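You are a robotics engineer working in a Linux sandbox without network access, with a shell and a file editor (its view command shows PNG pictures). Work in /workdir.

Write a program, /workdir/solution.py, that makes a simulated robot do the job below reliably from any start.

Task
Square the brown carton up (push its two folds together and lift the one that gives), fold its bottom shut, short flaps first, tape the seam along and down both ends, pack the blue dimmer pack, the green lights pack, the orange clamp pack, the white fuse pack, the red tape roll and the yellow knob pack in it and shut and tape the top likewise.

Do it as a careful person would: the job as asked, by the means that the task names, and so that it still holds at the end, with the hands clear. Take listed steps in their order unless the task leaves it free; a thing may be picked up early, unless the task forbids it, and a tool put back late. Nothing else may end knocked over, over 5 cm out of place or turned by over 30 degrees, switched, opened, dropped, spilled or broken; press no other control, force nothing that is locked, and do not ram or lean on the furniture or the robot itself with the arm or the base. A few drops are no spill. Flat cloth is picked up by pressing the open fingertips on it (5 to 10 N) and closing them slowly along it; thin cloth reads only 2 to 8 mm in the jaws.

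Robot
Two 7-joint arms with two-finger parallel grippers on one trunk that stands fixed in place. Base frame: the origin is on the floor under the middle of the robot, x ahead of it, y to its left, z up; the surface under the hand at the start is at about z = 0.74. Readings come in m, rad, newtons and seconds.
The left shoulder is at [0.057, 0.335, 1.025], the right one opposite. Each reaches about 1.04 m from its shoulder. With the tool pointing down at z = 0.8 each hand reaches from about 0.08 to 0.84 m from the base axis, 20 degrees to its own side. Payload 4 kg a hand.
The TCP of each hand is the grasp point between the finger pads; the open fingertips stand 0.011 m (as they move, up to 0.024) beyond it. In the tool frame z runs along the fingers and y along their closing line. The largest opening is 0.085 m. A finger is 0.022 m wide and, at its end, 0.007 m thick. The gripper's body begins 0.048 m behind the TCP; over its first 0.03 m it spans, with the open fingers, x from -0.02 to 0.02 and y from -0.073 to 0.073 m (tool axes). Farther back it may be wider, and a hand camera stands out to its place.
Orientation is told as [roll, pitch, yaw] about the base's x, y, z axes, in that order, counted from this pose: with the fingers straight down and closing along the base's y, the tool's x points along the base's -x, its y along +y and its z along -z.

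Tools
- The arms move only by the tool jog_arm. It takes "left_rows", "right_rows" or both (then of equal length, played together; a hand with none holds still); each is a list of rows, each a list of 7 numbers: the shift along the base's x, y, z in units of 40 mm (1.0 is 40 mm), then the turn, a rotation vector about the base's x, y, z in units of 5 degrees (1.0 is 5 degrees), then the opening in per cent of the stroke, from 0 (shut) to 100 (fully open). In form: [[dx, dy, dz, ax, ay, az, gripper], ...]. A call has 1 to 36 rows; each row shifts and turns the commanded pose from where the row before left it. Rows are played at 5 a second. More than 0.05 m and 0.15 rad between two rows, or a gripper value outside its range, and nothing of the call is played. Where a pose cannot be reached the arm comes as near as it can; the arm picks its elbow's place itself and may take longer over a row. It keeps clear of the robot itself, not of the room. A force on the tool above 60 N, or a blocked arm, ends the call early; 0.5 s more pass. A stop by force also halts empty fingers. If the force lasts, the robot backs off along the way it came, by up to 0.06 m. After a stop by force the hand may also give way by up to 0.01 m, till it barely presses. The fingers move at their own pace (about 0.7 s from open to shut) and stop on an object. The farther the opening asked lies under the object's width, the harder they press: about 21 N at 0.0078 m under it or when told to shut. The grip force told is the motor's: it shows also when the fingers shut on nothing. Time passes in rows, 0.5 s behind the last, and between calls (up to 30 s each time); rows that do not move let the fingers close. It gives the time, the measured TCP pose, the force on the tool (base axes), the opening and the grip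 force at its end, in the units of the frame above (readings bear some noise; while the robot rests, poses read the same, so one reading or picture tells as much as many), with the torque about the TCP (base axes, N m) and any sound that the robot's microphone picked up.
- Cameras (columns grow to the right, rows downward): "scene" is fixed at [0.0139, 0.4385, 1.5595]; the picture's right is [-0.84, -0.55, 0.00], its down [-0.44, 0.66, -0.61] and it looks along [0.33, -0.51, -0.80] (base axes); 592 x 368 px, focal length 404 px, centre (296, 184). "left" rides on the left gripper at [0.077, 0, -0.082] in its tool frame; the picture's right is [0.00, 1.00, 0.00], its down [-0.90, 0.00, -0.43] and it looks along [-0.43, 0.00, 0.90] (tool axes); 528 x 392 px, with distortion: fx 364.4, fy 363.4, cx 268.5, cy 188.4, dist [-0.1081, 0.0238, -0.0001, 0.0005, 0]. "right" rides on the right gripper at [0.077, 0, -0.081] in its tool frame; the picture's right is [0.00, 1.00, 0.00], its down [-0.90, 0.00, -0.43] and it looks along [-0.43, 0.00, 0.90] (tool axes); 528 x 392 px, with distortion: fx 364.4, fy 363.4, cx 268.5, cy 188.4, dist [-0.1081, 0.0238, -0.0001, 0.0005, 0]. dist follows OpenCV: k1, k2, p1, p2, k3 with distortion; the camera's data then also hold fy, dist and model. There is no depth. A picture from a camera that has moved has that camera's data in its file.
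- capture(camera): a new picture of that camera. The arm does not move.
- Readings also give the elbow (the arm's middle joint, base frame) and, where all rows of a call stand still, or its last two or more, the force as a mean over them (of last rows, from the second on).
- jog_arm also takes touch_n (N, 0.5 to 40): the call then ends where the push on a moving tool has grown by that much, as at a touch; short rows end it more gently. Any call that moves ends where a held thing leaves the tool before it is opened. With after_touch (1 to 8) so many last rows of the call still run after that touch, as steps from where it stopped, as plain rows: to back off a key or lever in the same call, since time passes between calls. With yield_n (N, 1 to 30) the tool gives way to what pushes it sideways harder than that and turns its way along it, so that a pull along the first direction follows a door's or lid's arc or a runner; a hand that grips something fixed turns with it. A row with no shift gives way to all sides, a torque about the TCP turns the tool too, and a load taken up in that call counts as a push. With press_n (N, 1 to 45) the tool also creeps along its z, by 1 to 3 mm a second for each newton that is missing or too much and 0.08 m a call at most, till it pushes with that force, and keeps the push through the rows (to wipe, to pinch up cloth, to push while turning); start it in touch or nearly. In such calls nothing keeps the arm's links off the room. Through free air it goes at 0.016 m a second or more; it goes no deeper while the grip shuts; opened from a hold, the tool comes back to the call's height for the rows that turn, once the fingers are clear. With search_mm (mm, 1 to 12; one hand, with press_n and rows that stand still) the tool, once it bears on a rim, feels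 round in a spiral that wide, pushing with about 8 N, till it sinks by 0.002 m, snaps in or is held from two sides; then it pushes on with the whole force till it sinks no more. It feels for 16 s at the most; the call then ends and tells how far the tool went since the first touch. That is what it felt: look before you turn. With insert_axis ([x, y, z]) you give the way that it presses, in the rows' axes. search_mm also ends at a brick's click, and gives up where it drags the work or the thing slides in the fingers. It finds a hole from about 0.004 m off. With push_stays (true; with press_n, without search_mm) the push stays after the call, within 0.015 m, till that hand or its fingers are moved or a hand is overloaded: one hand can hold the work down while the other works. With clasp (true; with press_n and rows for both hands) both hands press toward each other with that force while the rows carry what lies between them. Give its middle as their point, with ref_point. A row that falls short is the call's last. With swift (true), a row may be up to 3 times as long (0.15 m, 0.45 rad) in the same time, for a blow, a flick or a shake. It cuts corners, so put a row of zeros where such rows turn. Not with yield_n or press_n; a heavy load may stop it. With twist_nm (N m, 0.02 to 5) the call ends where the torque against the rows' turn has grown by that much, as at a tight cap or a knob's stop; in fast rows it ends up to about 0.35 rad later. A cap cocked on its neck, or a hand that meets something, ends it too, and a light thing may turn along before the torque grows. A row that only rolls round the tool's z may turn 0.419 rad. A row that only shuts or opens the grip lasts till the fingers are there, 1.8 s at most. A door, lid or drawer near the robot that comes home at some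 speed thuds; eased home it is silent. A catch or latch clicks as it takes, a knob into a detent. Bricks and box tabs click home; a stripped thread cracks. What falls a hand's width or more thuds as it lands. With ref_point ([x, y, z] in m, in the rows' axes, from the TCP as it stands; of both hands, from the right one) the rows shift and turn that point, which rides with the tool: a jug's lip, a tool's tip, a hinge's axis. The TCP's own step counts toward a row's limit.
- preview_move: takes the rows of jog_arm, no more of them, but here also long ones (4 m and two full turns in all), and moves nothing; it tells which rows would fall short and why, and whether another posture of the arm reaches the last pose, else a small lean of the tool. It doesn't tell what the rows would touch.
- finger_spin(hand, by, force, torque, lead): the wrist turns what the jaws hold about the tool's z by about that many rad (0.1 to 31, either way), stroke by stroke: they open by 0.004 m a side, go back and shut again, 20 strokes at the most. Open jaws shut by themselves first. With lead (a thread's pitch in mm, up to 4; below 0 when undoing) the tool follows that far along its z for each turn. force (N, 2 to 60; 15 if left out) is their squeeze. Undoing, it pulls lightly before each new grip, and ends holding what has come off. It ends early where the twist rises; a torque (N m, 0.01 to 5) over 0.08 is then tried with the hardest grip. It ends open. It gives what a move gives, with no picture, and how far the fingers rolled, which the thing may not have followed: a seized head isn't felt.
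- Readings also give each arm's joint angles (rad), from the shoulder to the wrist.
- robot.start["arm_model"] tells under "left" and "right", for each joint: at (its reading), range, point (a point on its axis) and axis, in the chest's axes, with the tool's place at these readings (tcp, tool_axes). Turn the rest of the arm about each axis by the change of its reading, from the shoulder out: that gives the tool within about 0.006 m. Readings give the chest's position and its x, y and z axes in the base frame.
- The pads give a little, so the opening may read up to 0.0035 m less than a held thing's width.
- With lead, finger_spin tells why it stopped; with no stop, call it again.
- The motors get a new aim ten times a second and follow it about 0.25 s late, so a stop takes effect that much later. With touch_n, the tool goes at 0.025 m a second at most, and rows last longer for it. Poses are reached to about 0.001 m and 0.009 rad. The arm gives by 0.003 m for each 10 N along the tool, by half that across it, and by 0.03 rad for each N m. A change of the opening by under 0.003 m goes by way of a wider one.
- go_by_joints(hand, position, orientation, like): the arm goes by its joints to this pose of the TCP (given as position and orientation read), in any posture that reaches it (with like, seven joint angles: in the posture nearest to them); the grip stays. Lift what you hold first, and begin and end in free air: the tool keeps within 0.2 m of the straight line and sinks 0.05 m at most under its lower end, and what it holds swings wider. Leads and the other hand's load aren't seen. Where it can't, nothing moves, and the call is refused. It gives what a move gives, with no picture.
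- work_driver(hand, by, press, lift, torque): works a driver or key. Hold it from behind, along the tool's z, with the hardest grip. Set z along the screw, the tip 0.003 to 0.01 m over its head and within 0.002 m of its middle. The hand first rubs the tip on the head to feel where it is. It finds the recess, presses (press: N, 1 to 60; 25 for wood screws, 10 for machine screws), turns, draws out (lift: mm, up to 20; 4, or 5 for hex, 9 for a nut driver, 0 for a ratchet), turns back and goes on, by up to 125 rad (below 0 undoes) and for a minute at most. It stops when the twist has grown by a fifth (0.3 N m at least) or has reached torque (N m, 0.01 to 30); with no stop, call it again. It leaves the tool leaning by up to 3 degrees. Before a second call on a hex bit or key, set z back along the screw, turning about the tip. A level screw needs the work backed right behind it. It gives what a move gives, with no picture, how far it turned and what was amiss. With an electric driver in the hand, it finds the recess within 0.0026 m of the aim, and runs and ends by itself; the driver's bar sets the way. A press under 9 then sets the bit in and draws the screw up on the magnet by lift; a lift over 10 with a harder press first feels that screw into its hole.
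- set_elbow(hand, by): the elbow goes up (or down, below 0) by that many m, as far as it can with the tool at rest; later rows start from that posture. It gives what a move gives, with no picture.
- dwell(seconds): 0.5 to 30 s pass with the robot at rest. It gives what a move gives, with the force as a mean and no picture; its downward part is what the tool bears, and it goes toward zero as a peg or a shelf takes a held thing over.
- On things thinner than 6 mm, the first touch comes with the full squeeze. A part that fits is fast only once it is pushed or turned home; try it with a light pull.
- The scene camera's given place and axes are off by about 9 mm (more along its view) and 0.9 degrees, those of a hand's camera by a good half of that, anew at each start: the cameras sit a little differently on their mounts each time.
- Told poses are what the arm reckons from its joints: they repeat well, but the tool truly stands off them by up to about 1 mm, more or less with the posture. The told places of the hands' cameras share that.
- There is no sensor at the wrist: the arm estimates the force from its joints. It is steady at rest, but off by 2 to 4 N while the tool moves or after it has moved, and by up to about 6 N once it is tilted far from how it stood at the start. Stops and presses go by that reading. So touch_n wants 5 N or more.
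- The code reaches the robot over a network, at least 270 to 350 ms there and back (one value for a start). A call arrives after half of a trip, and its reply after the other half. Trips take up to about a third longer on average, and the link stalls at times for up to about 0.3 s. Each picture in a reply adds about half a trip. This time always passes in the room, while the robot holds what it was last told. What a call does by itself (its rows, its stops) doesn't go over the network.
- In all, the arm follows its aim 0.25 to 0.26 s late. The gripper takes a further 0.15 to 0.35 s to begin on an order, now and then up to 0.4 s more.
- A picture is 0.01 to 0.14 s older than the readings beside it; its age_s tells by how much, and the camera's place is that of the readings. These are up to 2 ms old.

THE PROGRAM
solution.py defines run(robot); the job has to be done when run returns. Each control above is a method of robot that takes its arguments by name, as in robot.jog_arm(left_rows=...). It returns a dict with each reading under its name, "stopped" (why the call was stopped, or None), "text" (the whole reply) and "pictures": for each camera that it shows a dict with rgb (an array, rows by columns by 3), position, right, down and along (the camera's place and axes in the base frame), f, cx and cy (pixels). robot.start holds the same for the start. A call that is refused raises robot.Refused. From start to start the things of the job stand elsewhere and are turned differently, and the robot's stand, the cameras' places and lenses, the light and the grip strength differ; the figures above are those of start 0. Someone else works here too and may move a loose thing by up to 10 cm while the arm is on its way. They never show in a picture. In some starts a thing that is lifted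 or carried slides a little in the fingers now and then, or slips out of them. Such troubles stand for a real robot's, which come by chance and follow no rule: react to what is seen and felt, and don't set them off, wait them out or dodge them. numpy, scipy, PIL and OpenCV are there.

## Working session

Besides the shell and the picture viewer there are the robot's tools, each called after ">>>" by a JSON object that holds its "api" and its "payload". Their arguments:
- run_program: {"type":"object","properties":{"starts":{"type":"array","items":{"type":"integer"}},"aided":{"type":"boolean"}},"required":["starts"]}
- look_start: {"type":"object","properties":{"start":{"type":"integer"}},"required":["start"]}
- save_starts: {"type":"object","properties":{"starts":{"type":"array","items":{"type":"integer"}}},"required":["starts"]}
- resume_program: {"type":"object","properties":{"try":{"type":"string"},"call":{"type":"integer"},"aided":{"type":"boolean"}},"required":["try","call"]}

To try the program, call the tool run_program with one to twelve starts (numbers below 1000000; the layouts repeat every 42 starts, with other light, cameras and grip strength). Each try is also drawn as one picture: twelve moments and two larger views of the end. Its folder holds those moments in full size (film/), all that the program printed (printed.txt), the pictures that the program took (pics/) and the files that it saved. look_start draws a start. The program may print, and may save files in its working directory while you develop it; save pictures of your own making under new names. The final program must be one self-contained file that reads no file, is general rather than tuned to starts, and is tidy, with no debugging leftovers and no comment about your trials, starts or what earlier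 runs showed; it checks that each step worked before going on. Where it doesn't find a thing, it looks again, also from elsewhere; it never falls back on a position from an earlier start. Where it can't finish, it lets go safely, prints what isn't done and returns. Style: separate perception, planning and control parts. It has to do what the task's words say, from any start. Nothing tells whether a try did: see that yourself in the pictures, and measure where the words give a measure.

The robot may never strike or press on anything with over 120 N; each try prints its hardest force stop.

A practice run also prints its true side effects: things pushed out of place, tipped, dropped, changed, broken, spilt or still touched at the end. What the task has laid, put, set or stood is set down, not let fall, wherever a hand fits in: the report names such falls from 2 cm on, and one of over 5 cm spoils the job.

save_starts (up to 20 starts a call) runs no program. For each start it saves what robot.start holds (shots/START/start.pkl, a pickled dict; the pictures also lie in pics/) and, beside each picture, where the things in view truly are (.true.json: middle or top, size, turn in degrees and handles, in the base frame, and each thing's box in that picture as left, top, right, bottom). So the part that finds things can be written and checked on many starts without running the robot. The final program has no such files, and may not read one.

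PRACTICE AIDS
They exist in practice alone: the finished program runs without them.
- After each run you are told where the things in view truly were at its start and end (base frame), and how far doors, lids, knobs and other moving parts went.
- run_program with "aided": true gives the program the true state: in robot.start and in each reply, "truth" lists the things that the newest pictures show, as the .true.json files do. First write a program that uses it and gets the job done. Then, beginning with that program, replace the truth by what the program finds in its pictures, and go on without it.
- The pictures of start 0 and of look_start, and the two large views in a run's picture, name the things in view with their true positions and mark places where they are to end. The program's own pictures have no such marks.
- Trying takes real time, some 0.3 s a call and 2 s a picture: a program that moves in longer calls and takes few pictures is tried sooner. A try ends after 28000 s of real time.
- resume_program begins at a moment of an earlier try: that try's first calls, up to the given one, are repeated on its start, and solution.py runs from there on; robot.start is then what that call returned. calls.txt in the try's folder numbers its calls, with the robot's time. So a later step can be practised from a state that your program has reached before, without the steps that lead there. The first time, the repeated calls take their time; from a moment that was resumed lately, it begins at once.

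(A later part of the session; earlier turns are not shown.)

>>> {"api": "run_program", "payload": {"starts": [19,26,0,37], "aided": true}}

```text
start 19: the program ran to its end; ended at 219 s after 74 calls; force stops 0; side effects: ct gun is still touched; picture: runs/048_start19/film.png
truly, at the start (base frame, m): brown carton middle [0.37, -0.125, 0.742], turned -90.0 degrees; blue dimmer pack middle [0.49, 0.192, 0.771], turned -88.0 degrees; brown carton inside top [0.325, -0.125, 0.813], turned -90.0 degrees; green lights pack middle [0.49, 0.086, 0.771], turned -92.0 degrees; orange clamp pack middle [0.39, 0.192, 0.766], turned -93.0 degrees; white fuse pack middle [0.39, 0.086, 0.762], turned -86.0 degrees; red tape roll middle [0.292, 0.192, 0.76], turned -90.0 degrees; yellow knob pack middle [0.292, 0.086, 0.765], turned -94.0 degrees; carton leaflet middle [0.66, -0.195, 0.873], turned -90.0 degrees; brown carton back top flap middle [0.456, -0.265, 0.751], turned to 0.0 degrees (shut 90.0, open 0.0); brown carton back wall middle [0.37, -0.265, 0.751], turned to 178.0 degrees (shut 90.0, open 0.0); brown carton front top flap middle [0.456, -0.125, 0.742], turned to 0.0 degrees (shut 90.0, open 0.0); brown carton left top flap middle [0.452, -0.095, 0.748], turned to 0.0 degrees (shut 90.0, open 0.0); brown carton left wall middle [0.37, -0.095, 0.748], turned to 2.0 degrees (shut 90.0, open 0.0); goods board middle [0.39, 0.14, 0.745], turned -90.0 degrees; brown carton back bottom flap middle [0.284, -0.265, 0.751], turned to 0.0 degrees (shut 90.0, open 0.0)
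truly, at the end (base frame, m): brown carton middle [0.339, -0.026, 0.861], turned -133.0 degrees; blue dimmer pack middle [0.489, 0.197, 0.771], turned -89.0 degrees; brown carton inside top [0.391, -0.075, 0.906], turned -133.0 degrees; green lights pack middle [0.488, 0.091, 0.771], turned -93.0 degrees; orange clamp pack middle [0.389, 0.198, 0.766], turned -94.0 degrees; white fuse pack middle [0.388, 0.092, 0.762], turned -87.0 degrees; red tape roll middle [0.291, 0.198, 0.76], turned -90.0 degrees; yellow knob pack middle [0.29, 0.093, 0.765], turned -94.0 degrees; blue tape gun middle [0.455, -0.526, 1.08], turned 0.0 degrees; brown carton right bottom flap middle [0.346, -0.121, 0.91], turned to 87.6 degrees (shut 90.0, open 0.0); brown carton front bottom flap middle [0.358, -0.044, 0.936], turned to 47.4 degrees (shut 90.0, open 0.0); brown carton back bottom flap middle [0.435, -0.112, 0.945], turned to 24.1 degrees (shut 90.0, open 0.0); brown carton right wall middle [0.323, -0.148, 0.861], turned to 91.1 degrees (shut 90.0, open 0.0); brown carton left bottom flap middle [0.438, -0.026, 0.911], turned to 85.4 degrees (shut 90.0, open 0.0); brown carton back wall middle [0.446, -0.122, 0.861], turned to 88.9 degrees (shut 90.0, open 0.0); brown carton left wall middle [0.462, 0.0, 0.861], turned to 91.1 degrees (shut 90.0, open 0.0)
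truly, parts that move: brown carton back top flap turns from 90 (shut) to 0 (open) degrees: 0 at the start, -4.5 to 0 on the way, -4.5 at the end; brown carton back wall turns from 90 (shut) to 0 (open) degrees: 178 at the start, 45 to 178 on the way, 88.9 at the end; brown carton front top flap turns from 90 (shut) to 0 (open) degrees: 0 at the start, -0.3 to 1.5 on the way, 1.5 at the end; brown carton left top flap turns from 90 (shut) to 0 (open) degrees: 0 at the start, 0 to 1 on the way, 1 at the end; brown carton left wall turns from 90 (shut) to 0 (open) degrees: 2 at the start, 2 to 135 on the way, 91.1 at the end; brown carton back bottom flap turns from 90 (shut) to 0 (open) degrees: 0 at the start, -12.7 to 45.5 on the way, 24.1 at the end; brown carton front bottom flap turns from 90 (shut) to 0 (open) degrees: 0 at the start, 0 to 90.3 on the way, 47.4 at the end; brown carton left bottom flap turns from 90 (shut) to 0 (open) degrees: 0 at the start, 0 to 106.1 on the way, 85.4 at the end

start 26: the program ran to its end; ended at 332 s after 127 calls; force stops 0; side effects: none; picture: runs/048_start26/film.png
truly, at the start (base frame, m): brown carton middle [0.479, -0.07, 0.742], turned -69.0 degrees; blue dimmer pack middle [0.59, 0.242, 0.771], turned -88.0 degrees; brown carton inside top [0.438, -0.086, 0.813], turned -69.0 degrees; green lights pack middle [0.59, 0.136, 0.771], turned -92.0 degrees; orange clamp pack middle [0.49, 0.242, 0.766], turned -93.0 degrees; white fuse pack middle [0.49, 0.136, 0.762], turned -86.0 degrees; red tape roll middle [0.392, 0.242, 0.76], turned -90.0 degrees; yellow knob pack middle [0.392, 0.136, 0.765], turned -94.0 degrees; goods board middle [0.49, 0.19, 0.745], turned -90.0 degrees;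 brown carton back wall middle [0.528, -0.202, 0.751], turned to 178.0 degrees (shut 90.0, open 0.0); brown carton back top flap middle [0.609, -0.171, 0.751], turned to 0.0 degrees (shut 90.0, open 0.0); brown carton back bottom flap middle [0.448, -0.232, 0.751], turned to 0.0 degrees (shut 90.0, open 0.0); brown carton left wall middle [0.469, -0.042, 0.748], turned to 2.0 degrees (shut 90.0, open 0.0); brown carton front top flap middle [0.56, -0.04, 0.742], turned to 0.0 degrees (shut 90.0, open 0.0); brown carton left top flap middle [0.546, -0.013, 0.748], turned to 0.0 degrees (shut 90.0, open 0.0); brown carton front bottom flap middle [0.399, -0.101, 0.742], turned to 0.0 degrees (shut 90.0, open 0.0)
truly, at the end (base frame, m): blue dimmer pack middle [0.59, 0.242, 0.771], turned -88.0 degrees; green lights pack middle [0.59, 0.136, 0.771], turned -92.0 degrees; orange clamp pack middle [0.49, 0.242, 0.766], turned -93.0 degrees; white fuse pack middle [0.49, 0.136, 0.762], turned -86.0 degrees; red tape roll middle [0.392, 0.242, 0.76], turned -90.0 degrees; yellow knob pack middle [0.392, 0.136, 0.765], turned -94.0 degrees; brown carton front bottom flap middle [0.538, -0.454, 0.889], turned to -0.6 degrees (shut 90.0, open 0.0); blue tape gun middle [0.505, -0.451, 0.773], turned 6.0 degrees; brown carton right top flap middle [0.661, -0.286, 0.839], turned to -19.6 degrees (shut 90.0, open 0.0)
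truly, parts that move: brown carton back wall turns from 90 (shut) to 0 (open) degrees: 178 at the start, 45 to 178 on the way, 90.6 at the end; brown carton back top flap turns from 90 (shut) to 0 (open) degrees: 0 at the start, -170 to 0.3 on the way, -169.4 at the end; brown carton back bottom flap turns from 90 (shut) to 0 (open) degrees: 0 at the start, -15 to 1.5 on the way, 0.2 at the end; brown carton left wall turns from 90 (shut) to 0 (open) degrees: 2 at the start, 2 to 135 on the way, 89.4 at the end; brown carton front top flap turns from 90 (shut) to 0 (open) degrees: 0 at the start, -0.2 to 1.5 on the way, -0 at the end; brown carton left top flap turns from 90 (shut) to 0 (open) degrees: 0 at the start, 0 to 34.1 on the way, 34.1 at the end; brown carton front bottom flap turns from 90 (shut) to 0 (open) degrees: 0 at the start, -6.7 to 0.3 on the way, -0.6 at the end; brown carton left bottom flap turns from 90 (shut) to 0 (open) degrees: 0 at the start, 0 to 105.8 on the way, 50.8 at the end

start 0: the program ran to its end; ended at 341 s after 126 calls; force stops 0; side effects: carton back top is still touched; picture: runs/048_start0/film.png
truly, at the start (base frame, m): brown carton middle [0.379, -0.084, 0.742], turned -75.0 degrees; blue dimmer pack middle [0.465, 0.235, 0.771], turned -89.0 degrees; brown carton inside top [0.336, -0.095, 0.814], turned -75.0 degrees; green lights pack middle [0.464, 0.129, 0.771], turned -93.0 degrees; orange clamp pack middle [0.365, 0.237, 0.766], turned -94.0 degrees; white fuse pack middle [0.364, 0.131, 0.762], turned -87.0 degrees; red tape roll middle [0.267, 0.238, 0.76], turned -91.0 degrees; yellow knob pack middle [0.266, 0.132, 0.765], turned -95.0 degrees; carton leaflet middle [0.656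, -0.15, 0.873], turned -91.0 degrees; brown carton back top flap middle [0.499, -0.196, 0.751], turned to -0.1 degrees (shut 90.0, open 0.0); brown carton back wall middle [0.416, -0.219, 0.751], turned to 178.0 degrees (shut 90.0, open 0.0); goods board middle [0.365, 0.185, 0.745], turned -91.0 degrees; brown carton front top flap middle [0.463, -0.061, 0.742], turned to 0.0 degrees (shut 90.0, open 0.0); brown carton back bottom flap middle [0.333, -0.241, 0.751], turned to 0.0 degrees (shut 90.0, open 0.0); brown carton left top flap middle [0.451, -0.033, 0.748], turned to 0.0 degrees (shut 90.0, open 0.0); brown carton left wall middle [0.371, -0.055, 0.748], turned to 2.0 degrees (shut 90.0, open 0.0)
truly, at the end (base frame, m): brown carton middle [0.291, 0.071, 0.872], turned 150.0 degrees; blue dimmer pack middle [0.468, 0.237, 0.771], turned -89.0 degrees; brown carton inside top [0.254, 0.006, 0.911], turned 150.0 degrees; green lights pack middle [0.466, 0.131, 0.771], turned -93.0 degrees; orange clamp pack middle [0.368, 0.238, 0.766], turned -94.0 degrees; white fuse pack middle [0.366, 0.133, 0.762], turned -87.0 degrees; red tape roll middle [0.27, 0.24, 0.76], turned -91.0 degrees; yellow knob pack middle [0.282, 0.142, 0.765], turned -90.0 degrees; brown carton left bottom flap middle [0.311, -0.027, 0.93], turned to 62.8 degrees (shut 90.0, open 0.0); brown carton right bottom flap middle [0.188, 0.041, 0.929], turned to 64.4 degrees (shut 90.0, open 0.0); brown carton left wall middle [0.34, -0.04, 0.867], turned to 86.6 degrees (shut 90.0, open 0.0); brown carton right wall middle [0.164, 0.062, 0.867], turned to 86.6 degrees (shut 90.0, open 0.0); brown carton front bottom flap middle [0.288, 0.066, 0.958], turned to -1.3 degrees (shut 90.0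, open 0.0); brown carton back bottom flap middle [0.209, -0.055, 0.947], turned to -0.8 degrees (shut 90.0, open 0.0); brown carton left top flap middle [0.343, -0.034, 0.785], turned to 1.2 degrees (shut 90.0, open 0.0); brown carton right top flap middle [0.167, 0.068, 0.785], turned to -0.0 degrees (shut 90.0, open 0.0)
truly, parts that move: brown carton back top flap turns from 90 (shut) to 0 (open) degrees: -0.1 at the start, -0.4 to 1.4 on the way, 1.4 at the end; brown carton back wall turns from 90 (shut) to 0 (open) degrees: 178 at the start, 45 to 178 on the way, 93.4 at the end; brown carton front top flap turns from 90 (shut) to 0 (open) degrees: 0 at the start, -0.1 to 10 on the way, 1.2 at the end; brown carton back bottom flap turns from 90 (shut) to 0 (open) degrees: 0 at the start, -12.8 to 1.5 on the way, -0.8 at the end; brown carton left top flap turns from 90 (shut) to 0 (open) degrees: 0 at the start, 0 to 1.8 on the way, 1.2 at the end; brown carton left wall turns from 90 (shut) to 0 (open) degrees: 2 at the start, 2 to 135 on the way, 86.6 at the end; brown carton front bottom flap turns from 90 (shut) to 0 (open) degrees: -0 at the start, -3.7 to 0.1 on the way, -1.3 at the end; brown carton left bottom flap turns from 90 (shut) to 0 (open) degrees: 0 at the start, 0 to 106.2 on the way, 62.8 at the end

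start 37: the program ran to its end; ended at 256 s after 92 calls; force stops 0; side effects: ct gun is still touched; picture: runs/048_start37/film.png
truly, at the start (base frame, m): brown carton middle [0.473, -0.278, 0.742], turned -91.0 degrees; blue dimmer pack middle [0.54, 0.042, 0.771], turned -88.0 degrees; brown carton inside top [0.429, -0.277, 0.813], turned -91.0 degrees; green lights pack middle [0.54, -0.064, 0.771], turned -92.0 degrees; orange clamp pack middle [0.44, 0.042, 0.766], turned -93.0 degrees; white fuse pack middle [0.44, -0.064, 0.762], turned -86.0 degrees; red tape roll middle [0.342, 0.042, 0.76], turned -90.0 degrees; yellow knob pack middle [0.342, -0.064, 0.765], turned -94.0 degrees; brown carton back wall middle [0.47, -0.418, 0.751], turned to 178.0 degrees (shut 90.0, open 0.0); brown carton back bottom flap middle [0.384, -0.416, 0.751], turned to 0.0 degrees (shut 90.0, open 0.0); brown carton back top flap middle [0.556, -0.42, 0.751], turned to 0.0 degrees (shut 90.0, open 0.0); goods board middle [0.44, -0.01, 0.745], turned -90.0 degrees; carton leaflet middle [0.71, -0.345, 0.873], turned -90.0 degrees; brown carton left wall middle [0.474, -0.248, 0.748], turned to 2.0 degrees (shut 90.0, open 0.0); brown carton front bottom flap middle [0.387, -0.276, 0.742], turned to 0.0 degrees (shut 90.0, open 0.0); brown carton front top flap middle [0.56, -0.28, 0.742], turned to 0.0 degrees (shut 90.0, open 0.0)
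truly, at the end (base frame, m): brown carton middle [0.402, -0.139, 0.861], turned -162.0 degrees; brown carton inside top [0.424, -0.207, 0.906], turned -162.0 degrees; green lights pack middle [0.54, -0.064, 0.771], turned -92.0 degrees; white fuse pack middle [0.44, -0.064, 0.762], turned -86.0 degrees; red tape roll middle [0.342, 0.042, 0.76], turned -90.0 degrees; yellow knob pack middle [0.342, -0.064, 0.765], turned -94.0 degrees; brown carton right bottom flap middle [0.355, -0.231, 0.925], turned to 62.0 degrees (shut 90.0, open 0.0); blue tape gun middle [0.733, -0.031, 1.447], turned 11.0 degrees; brown carton back bottom flap middle [0.44, -0.277, 0.948], turned to 1.3 degrees (shut 90.0, open 0.0); brown carton front bottom flap middle [0.402, -0.139, 0.948], turned to 0.3 degrees (shut 90.0, open 0.0); brown carton left bottom flap middle [0.488, -0.186, 0.926], turned to 60.4 degrees (shut 90.0, open 0.0); brown carton right wall middle [0.324, -0.239, 0.861], turned to 87.5 degrees (shut 90.0, open 0.0); brown carton back wall middle [0.44, -0.278, 0.861], turned to 92.5 degrees (shut 90.0, open 0.0); brown carton right top flap middle [0.324, -0.239, 0.779], turned to -0.0 degrees (shut 90.0, open 0.0); brown carton back top flap middle [0.44, -0.278, 0.775], turned to -0.0 degrees (shut 90.0, open 0.0); brown carton front top flap middle [0.403, -0.14, 0.775], turned to 1.9 degrees (shut 90.0, open 0.0)
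truly, parts that move: brown carton back wall turns from 90 (shut) to 0 (open) degrees: 178 at the start, 45 to 178 on the way, 92.5 at the end; brown carton back bottom flap turns from 90 (shut) to 0 (open) degrees: 0 at the start, -0.1 to 1.4 on the way, 1.3 at the end; brown carton back top flap turns from 90 (shut) to 0 (open) degrees: 0 at the start, 0 to 0.1 on the way, -0 at the end; brown carton left wall turns from 90 (shut) to 0 (open) degrees: 2 at the start, 2 to 135 on the way, 87.5 at the end; brown carton front bottom flap turns from 90 (shut) to 0 (open) degrees: 0 at the start, -8.4 to 0.3 on the way, 0.3 at the end; brown carton front top flap turns from 90 (shut) to 0 (open) degrees: 0 at the start, 0 to 2.5 on the way, 1.9 at the end; brown carton left bottom flap turns from 90 (shut) to 0 (open) degrees: 0 at the start, 0 to 106.6 on the way, 60.4 at the end; brown carton left top flap turns from 90 (shut) to 0 (open) degrees: 0 at the start, 0 to 0 on the way, -0 at the end
```

```bash
cd /workdir; cut -c1-190 runs/048_start19/out.txt | sed -n '12,60p'; echo ======; cut -c1-190 runs/048_start37/out.txt | sed -n '14,70p'
```

```text
[19 50s]   plan find look 0.5s cost 2.6 [('l', '0.6', 5, 1, 0)]
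[21 54s] find LYING [ 0.376 -0.266  0.814] 90 off [  6. -31.   0.] 0 lw=85
[21 54s] STEP 2 stand it bottom up call 21
[21 54s]   spot station 6.8s [ 0.4   -0.095] 50 1.1 [1. 0. 0. 0. 0. 0. 0. 0.]
[21 54s]   spot stand_up 3.2s [ 0.38 -0.12] 85 0.0 [0.6 0. ]
[27 93s] clasped L F[0. 9. 0.] e[-0.  5. -2.] w60.0 R F[ -1. -10.   1.] e[ 1. -7.  1.] w60.7
[28 98s] landed L F[ 2. 14.  2.] e[3. 6. 1.] w60.5 R F[ -2. -17.   1.] e[ 0. -6.  1.] w60.7
[31 107s] find TUBE [ 0.36  -0.145  0.86 ] 84 off [ 0. -0.  0.] -1 lw=92
[35 115s] pinched L F[ 2. -1. -2.] e[-0. -0.  0.] w85.2 R F[-2. -1. -2.] e[0. 1. 0.] w3.6
[39 123s] find TUBE [ 0.405 -0.089  0.86 ] 50 off [5. 6. 0.] 0 lw=85
[39 123s] STEP 3 fold its bottom shut call 39
[43 136s] short L F[ 3. -3.  2.] e[-1. -0.  1.] w0.0 R F[-2.  3.  7.] e[0. 2. 3.] w0.0
[52 162s] kept L F[ 2. -2.  4.] e[ 1. -0.  1.] w85.2 R F[ 0.  2. -0.] e[0. 0. 0.] w84.7
[56 178s] long L F[-1.  1.  9.] e[-0. -1.  3.] w0.0 R F[ 5. -7. 19.] e[ 4. -3.  9.] w0.0
[60 192s] find BOTTOM_FOLDED [ 0.392 -0.074  0.86 ] 47 off [-13.  15.   0.] -4 bbf=24 btf=-4 fbf=47 lbf=85 lw=91 rbf=88
[60 192s] STEP 4 tape its bottom call 60
[62 196s] find GUN [ 0.552 -0.576  0.769] 0 off [0. 0. 0.] 0 
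[66 204s] gripped L F[ 2. -2.  1.] e[0. 0. 0.] w85.2 R F[-1. -0. -3.] e[-0. -0.  0.] w22.1
[66 204s] 12.6
[67 207s] swivelled L F[ 1. -3. -1.] e[0. 0. 0.] w85.2 R F[-1. -0. -5.] e[0. 0. 1.] w22.1
[69 211s] lifted L F[ 2. -2. -0.] e[ 0.  0. -0.] w85.2 R F[-1.  1. -4.] e[-0. -1.  1.] w22.1
[69 211s] 32.3
[70 211s] in hand [-0.1946  0.0335 -0.005 ] tau 36.3 y 0.051 0.0333
[72 213s] find BOTTOM_FOLDED [ 0.392 -0.074  0.86 ] 47 off [0. 0. 0.] 0 bbf=24 btf=-4 fbf=47 lbf=85 lw=91 rbf=88
[73 218s] FAILED olution.py", line 932, in swing
    stop = self.call('go_by_joints', hand=hand, position=p[0].tolist(), orientation=angles.tolist(), like=q.tolist())['stopped']
           ~~~~~~~~~^^^^^^^^^^^^^^^^^^^^^^^^^^^^^^^^^^^^^^^^^^^^^^^^^^^^^^^^^^^^^^^^^^^^^^^^^^^^^^^^^^^^^^^^^^^^^^^^^
  File "solution.py", line 846, in call
    reply = getattr(self.robot, name)(**arguments)
  File "solution.py", line 1485, in f
    r = getattr(s.r, name)(**k); s.n += 1; s.note(r)
           ~~~~~~~~~~~~^^
Refused: it found no way there; nothing moved

======
  [27] TEXT ['stopped in row 10 (left hand): the held thing left the tool; the commanded pose is now the measured one']
[28 61s] open L F[-1. 14.  1.] e[2. 7. 1.] w60.4 R F[  1. -12.   1.] e[ 0. -7.  1.] w85.5
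[28 61s] push 12.637368147388553
[30 74s]   plan find look 0.5s cost 100.0 []
[32 80s] find LYING [ 0.41  -0.426  0.814] 90 off [  4. -22.   0.] 1 lw=85
[32 80s] STEP 2 stand it bottom up call 32
[32 80s]   spot station 15.4s [ 0.43 -0.27] 35 0.0 [1.2 0.2 0.3 0.3 0.  0.  0.  0. ]
[32 80s]   spot stand_up 12.4s [ 0.37 -0.27] 85 0.0 [0.8 0.9]
[38 116s] clasped L F[-3. 13.  4.] e[ 2.  5. -0.] w60.7 R F[-1. -8. -2.] e[ 1. -7.  0.] w60.4
[39 122s] landed L F[-0. 16.  2.] e[ 2.  6. -0.] w60.7 R F[ -0. -13.   1.] e[-1. -6.  1.] w61.1
  [40] TEXT ['stopped in row 3 (right hand): the held thing left the tool; the commanded pose is now the measured one']
[43 130s] find TUBE [ 0.37 -0.27  0.86] 85 off [ 0. -1.  0.] 0 lw=90
[49 145s] pinched L F[-0.  0. -1.] e[-0.  0. -0.] w85.1 R F[ 1.  3. -3.] e[ 0. -1. -0.] w3.6
[53 155s] find TUBE [ 0.457 -0.242  0.86 ] 30 off [7. 2. 0.] -0 lw=84
[53 155s] STEP 3 fold its bottom shut call 53
[57 168s] short L F[-1. -2.  3.] e[-3. -2.  5.] w0.0 R F[1. 2. 1.] e[1. 1. 2.] w0.0
[65 188s] kept L F[-0. -0.  3.] e[-0. -0.  2.] w85.1 R F[ 1.  1. -2.] e[-0.  0. -0.] w84.8
[69 202s] long L F[-1.  1.  2.] e[-0.  0.  0.] w0.0 R F[ 0. -2. -4.] e[-0. -1. -0.] w0.0
[73 211s] find BOTTOM_FOLDED [ 0.421 -0.209  0.86 ] 18 off [-36.  34.   0.] -12 lbf=60 lw=88 rbf=62
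[73 211s] STEP 4 tape its bottom call 73
[75 215s] find GUN [ 0.602 -0.724  0.769] 0 off [0. 1. 0.] 0 
[79 223s] gripped L F[ 1.  2. -1.] e[ 0. -0. -1.] w85.1 R F[-2.  0. -2.] e[-0. -1.  0.] w22.1
[79 223s] 12.7
[80 226s] swivelled L F[ 0.  1. -1.] e[ 0. -0. -1.] w85.1 R F[-0.  0. -7.] e[ 0. -0.  0.] w22.1
[82 230s] lifted L F[-0.  2. -2.] e[ 0. -0. -1.] w85.1 R F[-2.  0. -7.] e[-1. -0. -1.] w22.1
[82 230s] 31.8
[83 230s] in hand [-0.1945  0.0335 -0.0062] tau 36.7 y 0.051 0.0338
[85 232s] find BOTTOM_FOLDED [ 0.421 -0.209  0.86 ] 18 off [0. 0. 0.] 0 lbf=60 lw=88 rbf=62
[85 232s]   plan main tape 0.9s cost 7.4 [('l', '1.3', 1, 0, 1), ('r', '5.8', 0, 1, 2)]
  [92] TEXT ['stopped (right hand): the arm was blocked; the commanded pose is now the measured one']
[92 256s] FAILED (Trouble('an arm was stopped: stopped (right hand): the arm was blocked; the commanded pose is now the measured one'), ['<lambda>', 'tape', 'approach', 'approach', 'swing'])
```

```bash
cd /workdir && cut -c1-190 runs/048_start26/out.txt | sed -n '14,90p'; for n in 4 5 10 13 31 39; do tail -1 tmp/dry/$n.txt; done
```

```text
[28 61s] push 12.050294735564226
  [29] TEXT ['stopped in row 3 (left hand): the held thing left the tool; the commanded pose is now the measured one']
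[31 75s]   plan find look 1.0s cost 100.0 []
[33 78s] find LYING [ 0.463 -0.188  0.814] 96 off [  2. -11.   0.] 1 lw=85
[33 78s] STEP 2 stand it bottom up call 33
[33 78s]   spot station 8.2s [ 0.46  -0.095] 30 0.0 [0.1 0.2 0.  0.  0.  0.  0.  0. ]
[33 78s]   spot stand_up 4.2s [ 0.44  -0.095] 85 0.0 [0.3 0. ]
[44 123s] clasped L F[-4. 12.  1.] e[-1.  5. -1.] w61.6 R F[ 2. -9.  1.] e[ 1. -7. -0.] w61.2
[45 128s] landed L F[-1. 17. -1.] e[ 3.  6. -1.] w61.2 R F[ -2. -13.   2.] e[ 0. -6.  1.] w61.2
[50 140s] find TUBE [ 0.42 -0.12  0.86] 85 off [ 0. -0.  0.] -0 lw=89
[54 152s] pinched L F[-1.  1.  0.] e[-0.  0.  0.] w3.5 R F[ 0.  0. -1.] e[-0. -0. -0.] w60.5
[58 162s] find TUBE [ 0.434 -0.098  0.86 ] 40 off [-6. -4.  0.] 0 lw=84
[58 162s] STEP 3 fold its bottom shut call 58
[62 174s] short L F[ 1. -1.  4.] e[-1. -1.  2.] w0.0 R F[-2.  2.  8.] e[1. 1. 5.] w0.0
[67 187s] kept L F[ 1. -2.  5.] e[-0. -0.  2.] w85.6 R F[ 1.  0. -0.] e[0. 0. 0.] w85.1
[71 203s] long L F[0. 0. 1.] e[ 0. -0.  0.] w0.0 R F[-1. -1. -1.] e[-0. -0. -1.] w0.0
[75 212s] find BOTTOM_FOLDED [ 0.408 -0.054  0.86 ] 42 off [-26.  45.   0.] 2 lbf=60 lw=88 rbf=65
[77 217s] find BOTTOM_FOLDED [ 0.408 -0.054  0.86 ] 42 off [0. 0. 0.] 0 lbf=60 lw=88 rbf=65
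[77 217s] STEP 4 tape its bottom call 77
[79 221s] find GUN [ 0.66  -0.487  0.769] 6 off [0. 0. 0.] 0 
[83 229s] gripped L F[ 2. -1.  1.] e[-0.  0. -0.] w85.1 R F[ 2.  1. -0.] e[-1. -0.  1.] w22.0
[83 229s] 8.2
[84 233s] swivelled L F[1. 0. 1.] e[-0.  0. -0.] w85.1 R F[ 2.  2. -4.] e[-1.  0.  1.] w22.0
[86 237s] lifted L F[ 1. -1.  1.] e[-0.  0. -0.] w85.1 R F[ 0.  2. -5.] e[-1. -0.  0.] w22.0
[86 237s] 21.7
[87 237s] in hand [-0.1958  0.0335 -0.0037] tau 39.9 y 0.0509 0.033
[89 240s] find BOTTOM_FOLDED [ 0.408 -0.054  0.86 ] 42 off [0. 0. 0.] 0 lbf=60 lw=88 rbf=65
[94 252s] in hand [-0.1964  0.0335 -0.0031] tau 39.9 y 0.051 0.0328
[95 255s] straddled L F[ 3. -1.  4.] e[-0.  1.  0.] w70.0 R F[ 1.  1. -4.] e[-0.  0.  0.] w22.0
[97 260s] lag 0.0016 0.0
[98 262s] lag 0.0015 0.007890018588574984
[99 263s] lag 0.0018 0.012
[99 263s] far L F[ 1. -1.  4.] e[-0.  0.  1.] w70.4 R F[ 1.  0. -6.] e[0. 0. 1.] w22.0
[100 268s] half L F[ 2. -2.  3.] e[-0.  0.  1.] w70.4 R F[-2. -1. -2.] e[-0.  0.  0.] w22.0
[101 270s] elbow [0.0745] [0.0185]
[103 279s] along L F[ 1. -1.  2.] e[-0.  0.  1.] w70.4 R F[ 1. -2. -2.] e[0. 0. 1.] w22.0
[103 279s] elbow [1.1291] [0.]
[105 285s] steadied L F[ 2. -2.  6.] e[2. 0. 2.] w40.5 R F[ 1. -3. -5.] e[1. 0. 0.] w22.0
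[106 285s] in hand [-0.1966  0.0335 -0.0033] tau 39.3 y 0.0515 0.0335
[108 290s] lag -0.0 0.0
[109 291s] lag -0.0 0.006020877712474181
[110 293s] lag 0.0011 0.012
[110 293s] near L F[ 1. -3.  3.] e[1. 1. 1.] w40.5 R F[-0. -3. -6.] e[1. 0. 0.] w22.0
[111 295s] leg L F[ 0. -3.  2.] e[0. 1. 0.] w40.5 R F[ 1.  0. -3.] e[-0.  1.  1.] w22.0
[112 298s] cut L F[ 2. -2.  2.] e[1. 1. 0.] w41.1 R F[ 2. -3. -3.] e[1. 0. 1.] w22.0
[112 298s] []
[113 301s] []
[116 308s] in hand [-0.1966  0.0335 -0.0036] tau 38.7 y 0.0512 0.033
[121 321s] find BOTTOM_TAPED ('WRONG STATE', {'name': 'brown carton', 'centre': [0.618, -0.424, 0.899], 'size': [0.2, 0.101, 0.004], 'yaw': 111.0, 'tilt': 173, 'foot_top_z': [0.891, 0.908], 
[123 325s] find BOTTOM_TAPED ('WRONG STATE', {'name': 'brown carton', 'centre': [0.618, -0.424, 0.899], 'size': [0.2, 0.101, 0.004], 'yaw': 111.0, 'tilt': 173, 'foot_top_z': [0.891, 0.908], 
[125 328s] find BOTTOM_TAPED ('WRONG STATE', {'name': 'brown carton', 'centre': [0.618, -0.424, 0.899], 'size': [0.2, 0.101, 0.004], 'yaw': 111.0, 'tilt': 173, 'foot_top_z': [0.891, 0.908], 
[127 331s] find BOTTOM_TAPED ('WRONG STATE', {'name': 'brown carton', 'centre': [0.618, -0.424, 0.899], 'size': [0.2, 0.101, 0.004], 'yaw': 111.0, 'tilt': 173, 'foot_top_z': [0.891, 0.908], 
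[127 331s] FAILED (Trouble('the carton is not to be seen as it should be'), ['<lambda>', 'tape', 'find'])
[278 656s] DONE
[266 623s] DONE
[263 632s] DONE
[263 608s] DONE
[266 621s] DONE
[263 610s] DONE
```

```bash
cd /workdir && head -c 3500 dev/x8.py; echo; echo -----; grep -n "flap" dev/x1[1-5].py | cut -c1-260 | head -30; ls old/src_v1; ls runs/048_start26/pics | head -80 | tr '\n' ' '
```

```text
def main(robot):
    job=Job(robot); setup(job); arms=job.arms
    job.square(frame((0.37,-0.125,TABLE_Z))); arms.picture('scene'); report(arms)
    assert TRUTH['brown carton left wall']['now']>70 or type(SPY.r).__name__=='Mock'
    job.stand_up((0.39,-0.21),85); arms.picture("scene"); job.set_box(true_box(job),1,1); job.turn_to((0.40,-0.16),42)
    arms.picture('scene'); job.set_box(true_box(job),1,1); print(job.box); save('stood',job)
    half,height=LENGTH/2+CARD/2,RIM-CARD
    def tip(h,a,lean=15,r=0.05):
        o=EX*SIDE[h]; return job.box@flap_tip(o,o*half+EZ*height,a,r,lean)
    arms.approach(both(lambda h:[Way([raised(shifted(tip(h,0),job.box[:3,0]*SIDE[h]*0.025),0.02)]+[tip(h,a) for a in (0,45,90,135)])]),('carton',),both(lambda h:0))
    arms.add(both(lambda h:[tip(h,a,15 if a<120 else 8) for a in np.linspace(0,155,11)]),speed=0.07).pause(HANDS,20).play(); report(arms,'over')
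    say(arms.read['left_grasp_force'],arms.read['right_grasp_force'])
    arms.move(both(lambda h:[tip(h,a,12) for a in np.linspace(155,60,5)]+[raised(tip(h,60,12),0.08)]),speed=0.12); arms.picture('scene'); report(arms,'short')
    job.set_box(true_box(job),1,1)
    half,height=WIDTH/2+CARD/2,RIM
    def tip(h,a,lean=25,r=0.042):
        o=EY*SIDE[h]; return job.box@flap_tip(o,o*half+EZ*height,a,r,lean)
    arms.approach(both(lambda h:[Way([raised(shifted(tip(h,0),job.box[:3,1]*SIDE[h]*0.025),0.02)]+[tip(h,a) for a in (0,45,90)])]),('carton',),both(lambda h:0))
    arms.move(both(lambda h:[tip(h,a) for a in (0,15,30,45,60,75,90,100)]),speed=0.06); report(arms,f'long')
    arms.pause(HANDS,10).play()
    arms.move(both(lambda h:[tip(h,75),tip(h,45),shifted(raised(tip(h,45),0.06),job.box[:3,1]*SIDE[h]*0.08)]),speed=0.12); arms.picture('scene'); report(arms,'long')
    job.set_box(true_box(job),1,0.6)
    save('long',job)
    G0=frame([0.5515,-0.5755,0.769]); GT=frame([-0.188,0.0335,0.0],ry(-14)@rz(180)@DOWN); pick=G0@GT
    nose=frame((0.012,0,-0.029))
    def swung(a): return frame(place(G0@nose@frame(R=ry(a))@inverse(nose)@GT),pick[:3,:3])
    arms.approach({'right':[Way([raised(pick,0.12),pick,raised(pick,0.25)])]},('gun','table'),{'right':0.05})
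    arms.add({'right':raised(pick,0.03)}).move({'right':pick},speed=0.05); arms.picture('right'); report(arms,'at gun'); arms.pause(['right'],5,{'right':0}).play()
    for a in (10,20,30,40):
        arms.move({'right':[swung(a-5),swung(a)]},speed=0.05,carrying=True); arms.picture('right'); report(arms,'swing'); gun_in_hand(arms,GT)
    arms.move({'right':raised(pick,0.25)},speed=0.1,carrying=True); arms.picture('right')
    job.GT=gun_in_hand(arms,GT); arms.load['right']=gun_load(job.GT); job.room.drop('gun')
    say(arms.read['left_grasp_force'],arms.read['right_grasp_force'])
    top=RIM+CARD/2
    def hold(x,z,pitch,roll,flip): return job.box@with_point((x,0,top+z),ry(-pitch)@rx(-roll)@rz(flip)@DOWN,(0,0,tip_depth(0.07)))
    w=arms.approach({'left':[Way([hold(-0.04,0.07,p,0,f),hold(-0.04,-0.007,p,0,f)]) for p in (15,) for f in (0,)]},('carton',),{'left':0.07})['left']
    arms.move({'left':w.path[1]},speed=0.05); arms.picture('scene'); report(arms,'held')
    save('gun',job)

-----
dev/x15.py:6:        o=EX*SIDE[h]; return B@flap_tip(o,o*(LENGTH/2+CARD/2)+EZ*(RIM-CARD),a,r,lean)
dev/x15.py:8:        o=EY*SIDE[h]; return B@flap_tip(o,o*(WIDTH/2+CARD/2)+EZ*RIM,a,r,lean)
a_geometry.py
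b_planning.py
c_control.py
e_steps.py
z_debug.py
000_left.json 000_left.png 000_right.json 000_right.png 000_scene.json 000_scene.png 006_left.json 006_left.png 007_right.json 007_right.png 009_scene.json 009_scene.png 011_left.json 011_left.png 012_right.json 012_right.png 013_scene.json 013_scene.png 016_left.json 016_left.png 019_left.json 019_left.png 025_left.json 025_left.png 031_left.json 031_left.png 032_right.json 032_right.png 044_right.json 044_right.png 056_left.json 056_left.png 057_right.json 057_right.png 066_left.json 066_left.png 069_left.json 069_left.png 076_left.json 076_left.png 079_left.json 079_left.png 080_right.json 080_right.png 087_left.json 087_left.png 098_left.json 098_left.png 100_left.json 100_left.png 102_right.json 102_right.png 105_right.json 105_right.png 112_right.json 112_right.png 114_left.json 114_left.png 120_right.json 120_right.png 134_right.json 134_right.png 145_right.json 145_right.png 149_right.json 149_right.png 151_left.json 151_left.png 153_left.json 153_left.png 155_left.json 155_left.png 158_left.json 158_left.png 
```

View /workdir/runs/048_start26/film.png

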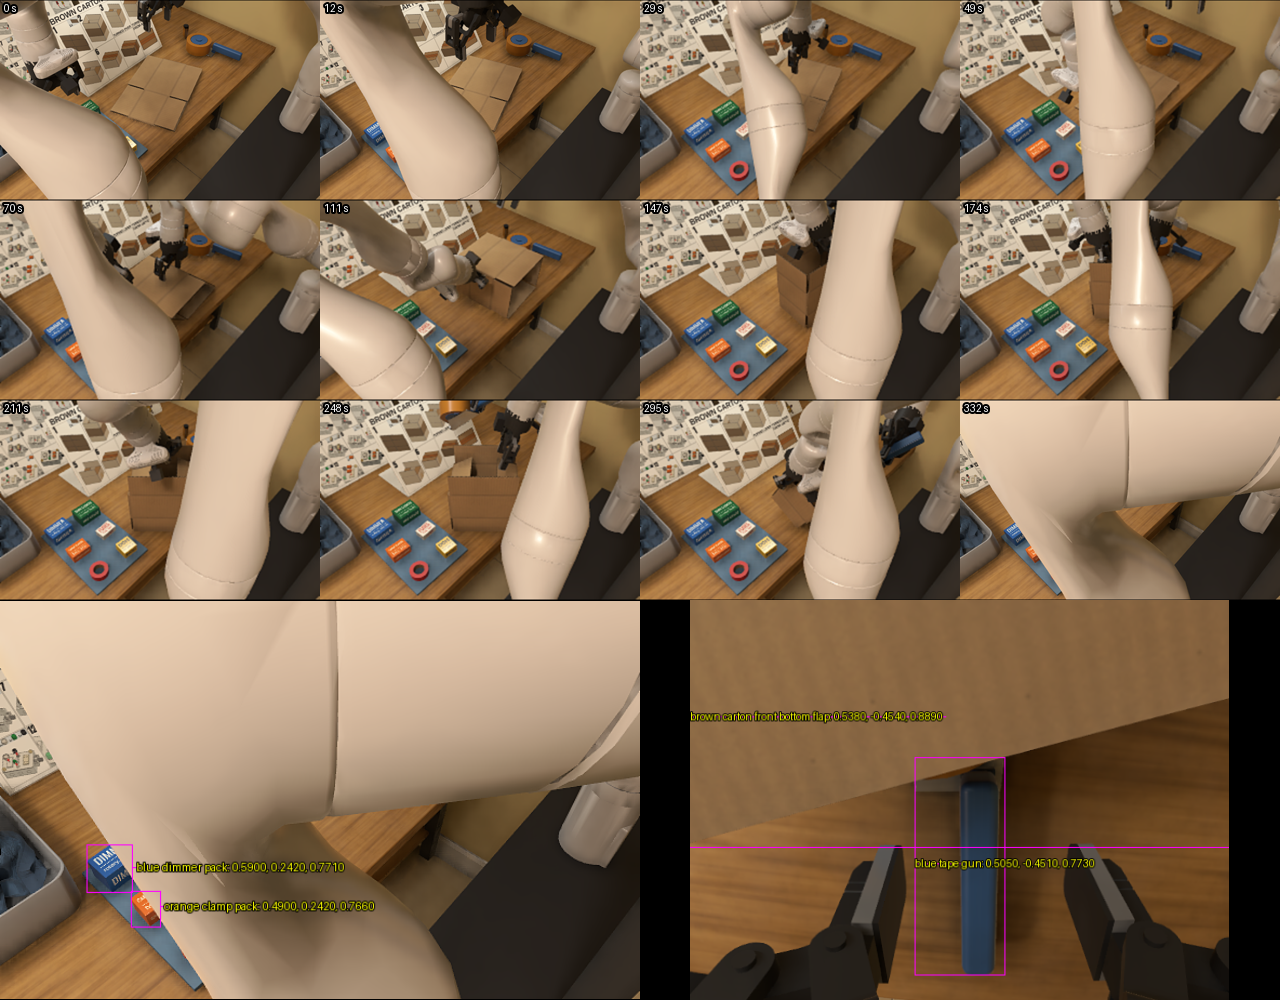

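```bash
cd /workdir; cat dev/x15.py | cut -c1-300; grep -n "def flap_tip" -A10 old/src_v1/*.py | cut -c1-200; ls runs | grep start61 | tr '\n' ' '; cut -c1-220 runs/046_start61/out.txt | tail -30; grep -l "over" runs/04*_start61/out.txt runs/03*/out.txt 2>/dev/null | head
```

```text
def main(robot):
    job=Job(robot); arms=job.arms; load('packed',job); B=job.box; job.room.drop('goods'); job.room.put('board',frame((0.39,0.14,0.745)),(0.29,0.2,0.012))
    arms.aim={h:arms.pose(h) for h in HANDS}
    arms.move({'left':shifted(arms.aim['left'],(0,0.15,0.05))})
    def short(h,a,lean=15,r=0.05):
        o=EX*SIDE[h]; return B@flap_tip(o,o*(LENGTH/2+CARD/2)+EZ*(RIM-CARD),a,r,lean)
    def long(h,a,lean=25,r=0.042):
        o=EY*SIDE[h]; return B@flap_tip(o,o*(WIDTH/2+CARD/2)+EZ*RIM,a,r,lean)
    arms.approach(both(lambda h:[Way([raised(shifted(short(h,0),B[:3,0]*SIDE[h]*0.025),0.02)]+[short(h,a) for a in (0,45,90,110)])]),('carton',),both(lambda h:0))
    arms.add(both(lambda h:[short(h,a) for a in np.linspace(0,112,9)]),speed=0.07).play(); arms.picture('scene'); report(arms,'over')
    arms.pause(HANDS,20).play()
    arms.move(both(lambda h:[short(h,a) for a in np.linspace(112,40,5)]+[raised(short(h,40),0.06)]),speed=0.12); arms.picture('scene'); report(arms,'short')
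    arms.move({'right':shifted(arms.aim['right'],(0,-0.1,0.03))})
    def press(z,lean,flip): return B@with_point((0,0.028,RIM+z),rx(-lean)@rz(flip)@DOWN,(0,0,tip_depth(STROKE)))
    job.set_box(B,0,1)
    w=arms.approach({'left':[Way([press(0.09,l,-90),press(-0.007,l,-90)]) for l in (3,)]},('carton',),{'left':STROKE})['left']
    arms.play(); arms.picture('left'); report(arms,'above')
    arms.move({'left':w.path[1]},speed=0.06); arms.picture('left'); arms.picture('scene'); report(arms,'pressed'); save('pressed',job)
    h='right'
    w=arms.approach({h:[Way([raised(shifted(long(h,0,l,0.05),B[:3,1]*SIDE[h]*0.025),0.02)]+[long(h,a,l,np.interp(a,(0,90),(0.05,0.04))) for a in (0,15,30,45,60,75,90,96)]) for l in (30,40,50)]},('carton',),{h:0})[h]
    for i in (1,3,5,7):
        arms.move({h:w.path[i:i+2]},speed=0.06); report(arms,'long')
    arms.picture('scene'); arms.picture('left'); report(arms)
    arms.move({'left':press(0.10,3,-90)},speed=0.12); arms.picture('left'); report(arms,'off')
    h='left'
    w=arms.approach({h:[Way([raised(shifted(long(h,0,l,0.05),B[:3,1]*SIDE[h]*0.025),0.02)]+[long(h,a,l,np.interp(a,(0,90),(0.05,0.04))) for a in (0,15,30,45,60,75,90,96)]) for l in (20,30,40)]},('carton',),{h:0})[h]
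    for i in (1,3,5,7):
        arms.move({h:w.path[i:i+2]},speed=0.06); report(arms,'long')
    arms.picture('scene'); arms.pause(HANDS,10).play()
    arms.move(both(lambda h:[long(h,75,35),long(h,45,35),shifted(raised(long(h,45,35),0.06),B[:3,1]*SIDE[h]*0.08)]),speed=0.12); arms.picture('scene'); arms.picture('left'); report(arms,'long')
    job.set_box(true_box(job),0,0.6); save('closed',job)
old/src_v1/e_steps.py:24:def flap_tip(outward, hinge, angle, radius, lean, along=0.0):
old/src_v1/e_steps.py-25-    """Shut fingers on the outside of a flap that has turned inward by `angle`."""
old/src_v1/e_steps.py-26-    run, face = EZ * cos(angle) - outward * sin(angle), outward * cos(angle) + EZ * sin(angle)
old/src_v1/e_steps.py-27-    R = axes_from(-(EZ * cos(lean) + outward * sin(lean)), outward)
old/src_v1/e_steps.py-28-    point = hinge + np.cross(EZ, outward) * along + run * radius + face * (CARD / 2 + FINGER * abs(face @ R[:, 0]))
old/src_v1/e_steps.py-29-    return with_point(point, R, (0, 0, tip_depth(0)))
old/src_v1/e_steps.py-30-
old/src_v1/e_steps.py-31-
old/src_v1/e_steps.py-32-class Job:
old/src_v1/e_steps.py-33-    def __init__(self, robot):
old/src_v1/e_steps.py-34-        self.room = Room()
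035_start61 036_start61 037_start61 038_start61 039_start61 040_start61 041_start61 042_start61 043_start61 044_start61 045_start61 046_start61 [234 469s]   plan 0.2s cost 3.3 [('l', '1.2', 0, 1, None), ('r', '2.2', 0, 0, [-1.8, -0.8, -1.0, 2.4, 2.2, -1.4, 2.0])]
[238 482s] over [0.361, -0.088, 0.793] 46.0 90 bbf=89.8 fbf=90.2 lbf=89.8 ltf=106.8 lw=87.2 rbf=89.9 rtf=108.4 L F[ 1.8 -1.   5.5] e[ 1.1 -0.7  3.1] w0.0 R F[-1.2  1.  10.9] e[-0.   0.4  3.5] w0.0
[241 490s] short [0.361, -0.088, 0.792] 46.0 90 bbf=90.0 fbf=90.1 lbf=89.8 ltf=62.2 lw=87.2 rbf=89.8 rtf=63.1 L F[ 2.3 -0.4 -0.1] e[ 0.1 -0.4 -0.2] w0.0 R F[ 1.5  0.1 -0.6] e[-0.5  0.   0.1] w0.0
[242 492s]   plan 0.1s cost 1.5 [('l', '1.5', 0, 4, None)]
[244 499s] above [0.361, -0.088, 0.792] 46.0 90 bbf=90.0 fbf=90.1 lbf=89.8 ltf=62.2 lw=87.2 rbf=89.8 rtf=63.1 L F[ 3.9 -0.6  0.8] e[ 1.9  1.1 -1.7] w84.8 R F[ 0.6 -0.2  0.3] e[-0.2  0.2 -0.4] w0.0
[247 502s] pressed [0.361, -0.088, 0.792] 46.0 90 bbf=90.0 fbf=90.1 lbf=89.8 ltf=94.1 lw=87.2 rbf=89.8 rtf=95.7 L F[2.8 0.2 4.3] e[1.3 0.5 0. ] w85.5 R F[ 0.1 -0.2 -0.2] e[-0.2  0.2 -0.3] w0.0
[247 502s] CHECKPOINT pressed 247
[247 502s]   plan 0.4s cost 1.0 [('r', '0.7', 2, 0, [-0.2, 1.0, -0.3, 1.1, 2.8, -1.7, 2.4])]
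[250 512s] long [0.361, -0.088, 0.792] 46.0 90 bbf=90.0 btf=12.2 fbf=90.1 lbf=89.7 ltf=94.4 lw=87.2 rbf=89.8 rtf=96.0 L F[1.8 0.3 4.1] e[ 0.9  0.9 -0.2] w85.5 R F[ 5.1 -3.1  0.2] e[ 1.4 -1.5  0.9] w0.0
[251 514s] long [0.361, -0.088, 0.792] 46.0 90 bbf=90.0 btf=39.4 fbf=90.1 lbf=89.7 ltf=94.4 lw=87.2 rbf=89.7 rtf=96.0 L F[ 1.3 -0.1  3.9] e[ 0.9  0.9 -0.3] w85.2 R F[ 3.5 -2.2  6.1] e[ 1.  -1.   3.2] w0.0
[252 515s] long [0.361, -0.088, 0.792] 46.0 90 bbf=90.0 btf=68.2 fbf=90.1 lbf=89.7 ltf=94.4 lw=87.2 rbf=89.7 rtf=96.0 L F[ 1.7 -0.1  3.7] e[ 0.9  0.9 -0.3] w85.2 R F[-0.3 -2.2  8.2] e[-0.6  0.7  4.3] w0.0
[253 516s] long [0.361, -0.088, 0.792] 46.0 90 bbf=90.0 btf=90.5 fbf=90.1 lbf=89.7 ltf=94.4 lw=87.2 rbf=89.7 rtf=96.0 L F[ 1.9 -0.2  4.1] e[ 0.9  0.9 -0.3] w85.2 R F[ 1.2 -2.   6.9] e[-0.9  0.8  3.2] w0.0
[255 516s]  [0.361, -0.088, 0.792] 46.0 90 bbf=90.0 btf=90.5 fbf=90.1 lbf=89.7 ltf=94.4 lw=87.2 rbf=89.7 rtf=96.0 L F[ 1.9 -0.2  4.1] e[ 0.9  0.9 -0.3] w85.2 R F[ 1.2 -2.   6.9] e[-0.9  0.8  3.2] w0.0
[257 519s] off [0.361, -0.088, 0.792] 46.0 90 bbf=90.0 btf=90.0 fbf=90.1 lbf=89.7 ltf=89.7 lw=87.2 rbf=89.7 rtf=89.7 L F[ 1.3 -0.8 -1.2] e[ 0.6  1.2 -1.3] w84.8 R F[ 1.5 -1.8  7.7] e[-0.9  0.8  3.5] w0.0
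[257 519s]   plan 0.0s cost 0.4 [('l', '0.4', 2, 4, None)]
[258 523s] long [0.361, -0.088, 0.793] 46.0 90 bbf=90.0 btf=90.0 fbf=90.1 ftf=13.3 lbf=89.7 ltf=89.7 lw=87.2 rbf=89.7 rtf=89.7 L F[-1.   5.6  0.5] e[ 0.2  1.9 -1.2] w0.0 R F[ 2.2 -2.1  6.9] e[-0.4  0.4  3.6] w0.0
[259 525s] long [0.361, -0.088, 0.792] 46.0 90 bbf=90.0 btf=90.0 fbf=90.1 ftf=43.9 lbf=89.7 ltf=89.7 lw=87.2 rbf=89.7 rtf=89.7 L F[-2.1  4.6  3.2] e[ 0.5  2.  -0.1] w0.0 R F[ 1.  -1.6  6.2] e[-0.7  0.7  3.5] w0.0
[260 526s] long [0.361, -0.088, 0.792] 46.0 90 bbf=90.0 btf=90.0 fbf=90.1 ftf=69.6 lbf=89.7 ltf=89.7 lw=87.2 rbf=89.7 rtf=89.7 L F[-1.1  4.4  8.4] e[1.4 0.9 3. ] w0.0 R F[ 1.  -1.2  5.8] e[-0.8  0.7  3.5] w0.0
[261 527s] long [0.361, -0.088, 0.792] 46.0 90 bbf=90.0 btf=90.0 fbf=90.0 ftf=90.0 lbf=89.7 ltf=89.7 lw=87.2 rbf=89.7 rtf=89.7 L F[0.6 3.5 8.9] e[1.6 0.6 2.8] w0.0 R F[ 1.  -1.2  6.1] e[-0.8  0.7  3.5] w0.0
[266 533s] long [0.361, -0.088, 0.792] 46.0 90 bbf=90.0 btf=52.5 fbf=90.0 ftf=50.0 lbf=89.7 ltf=88.6 lw=87.2 rbf=89.7 rtf=88.7 L F[ 0.6 -0.1 -1.2] e[ 1.3  0.9 -0.9] w0.0 R F[0.3 0.4 0.3] e[ 0.2  0.1 -0.2] w0.0
[266 533s] CHECKPOINT closed 266
runs/040_start61/out.txt
runs/045_start61/out.txt
runs/046_start61/out.txt
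runs/036_start61/out.txt
runs/037_start61/out.txt
runs/039_start61/out.txt
```

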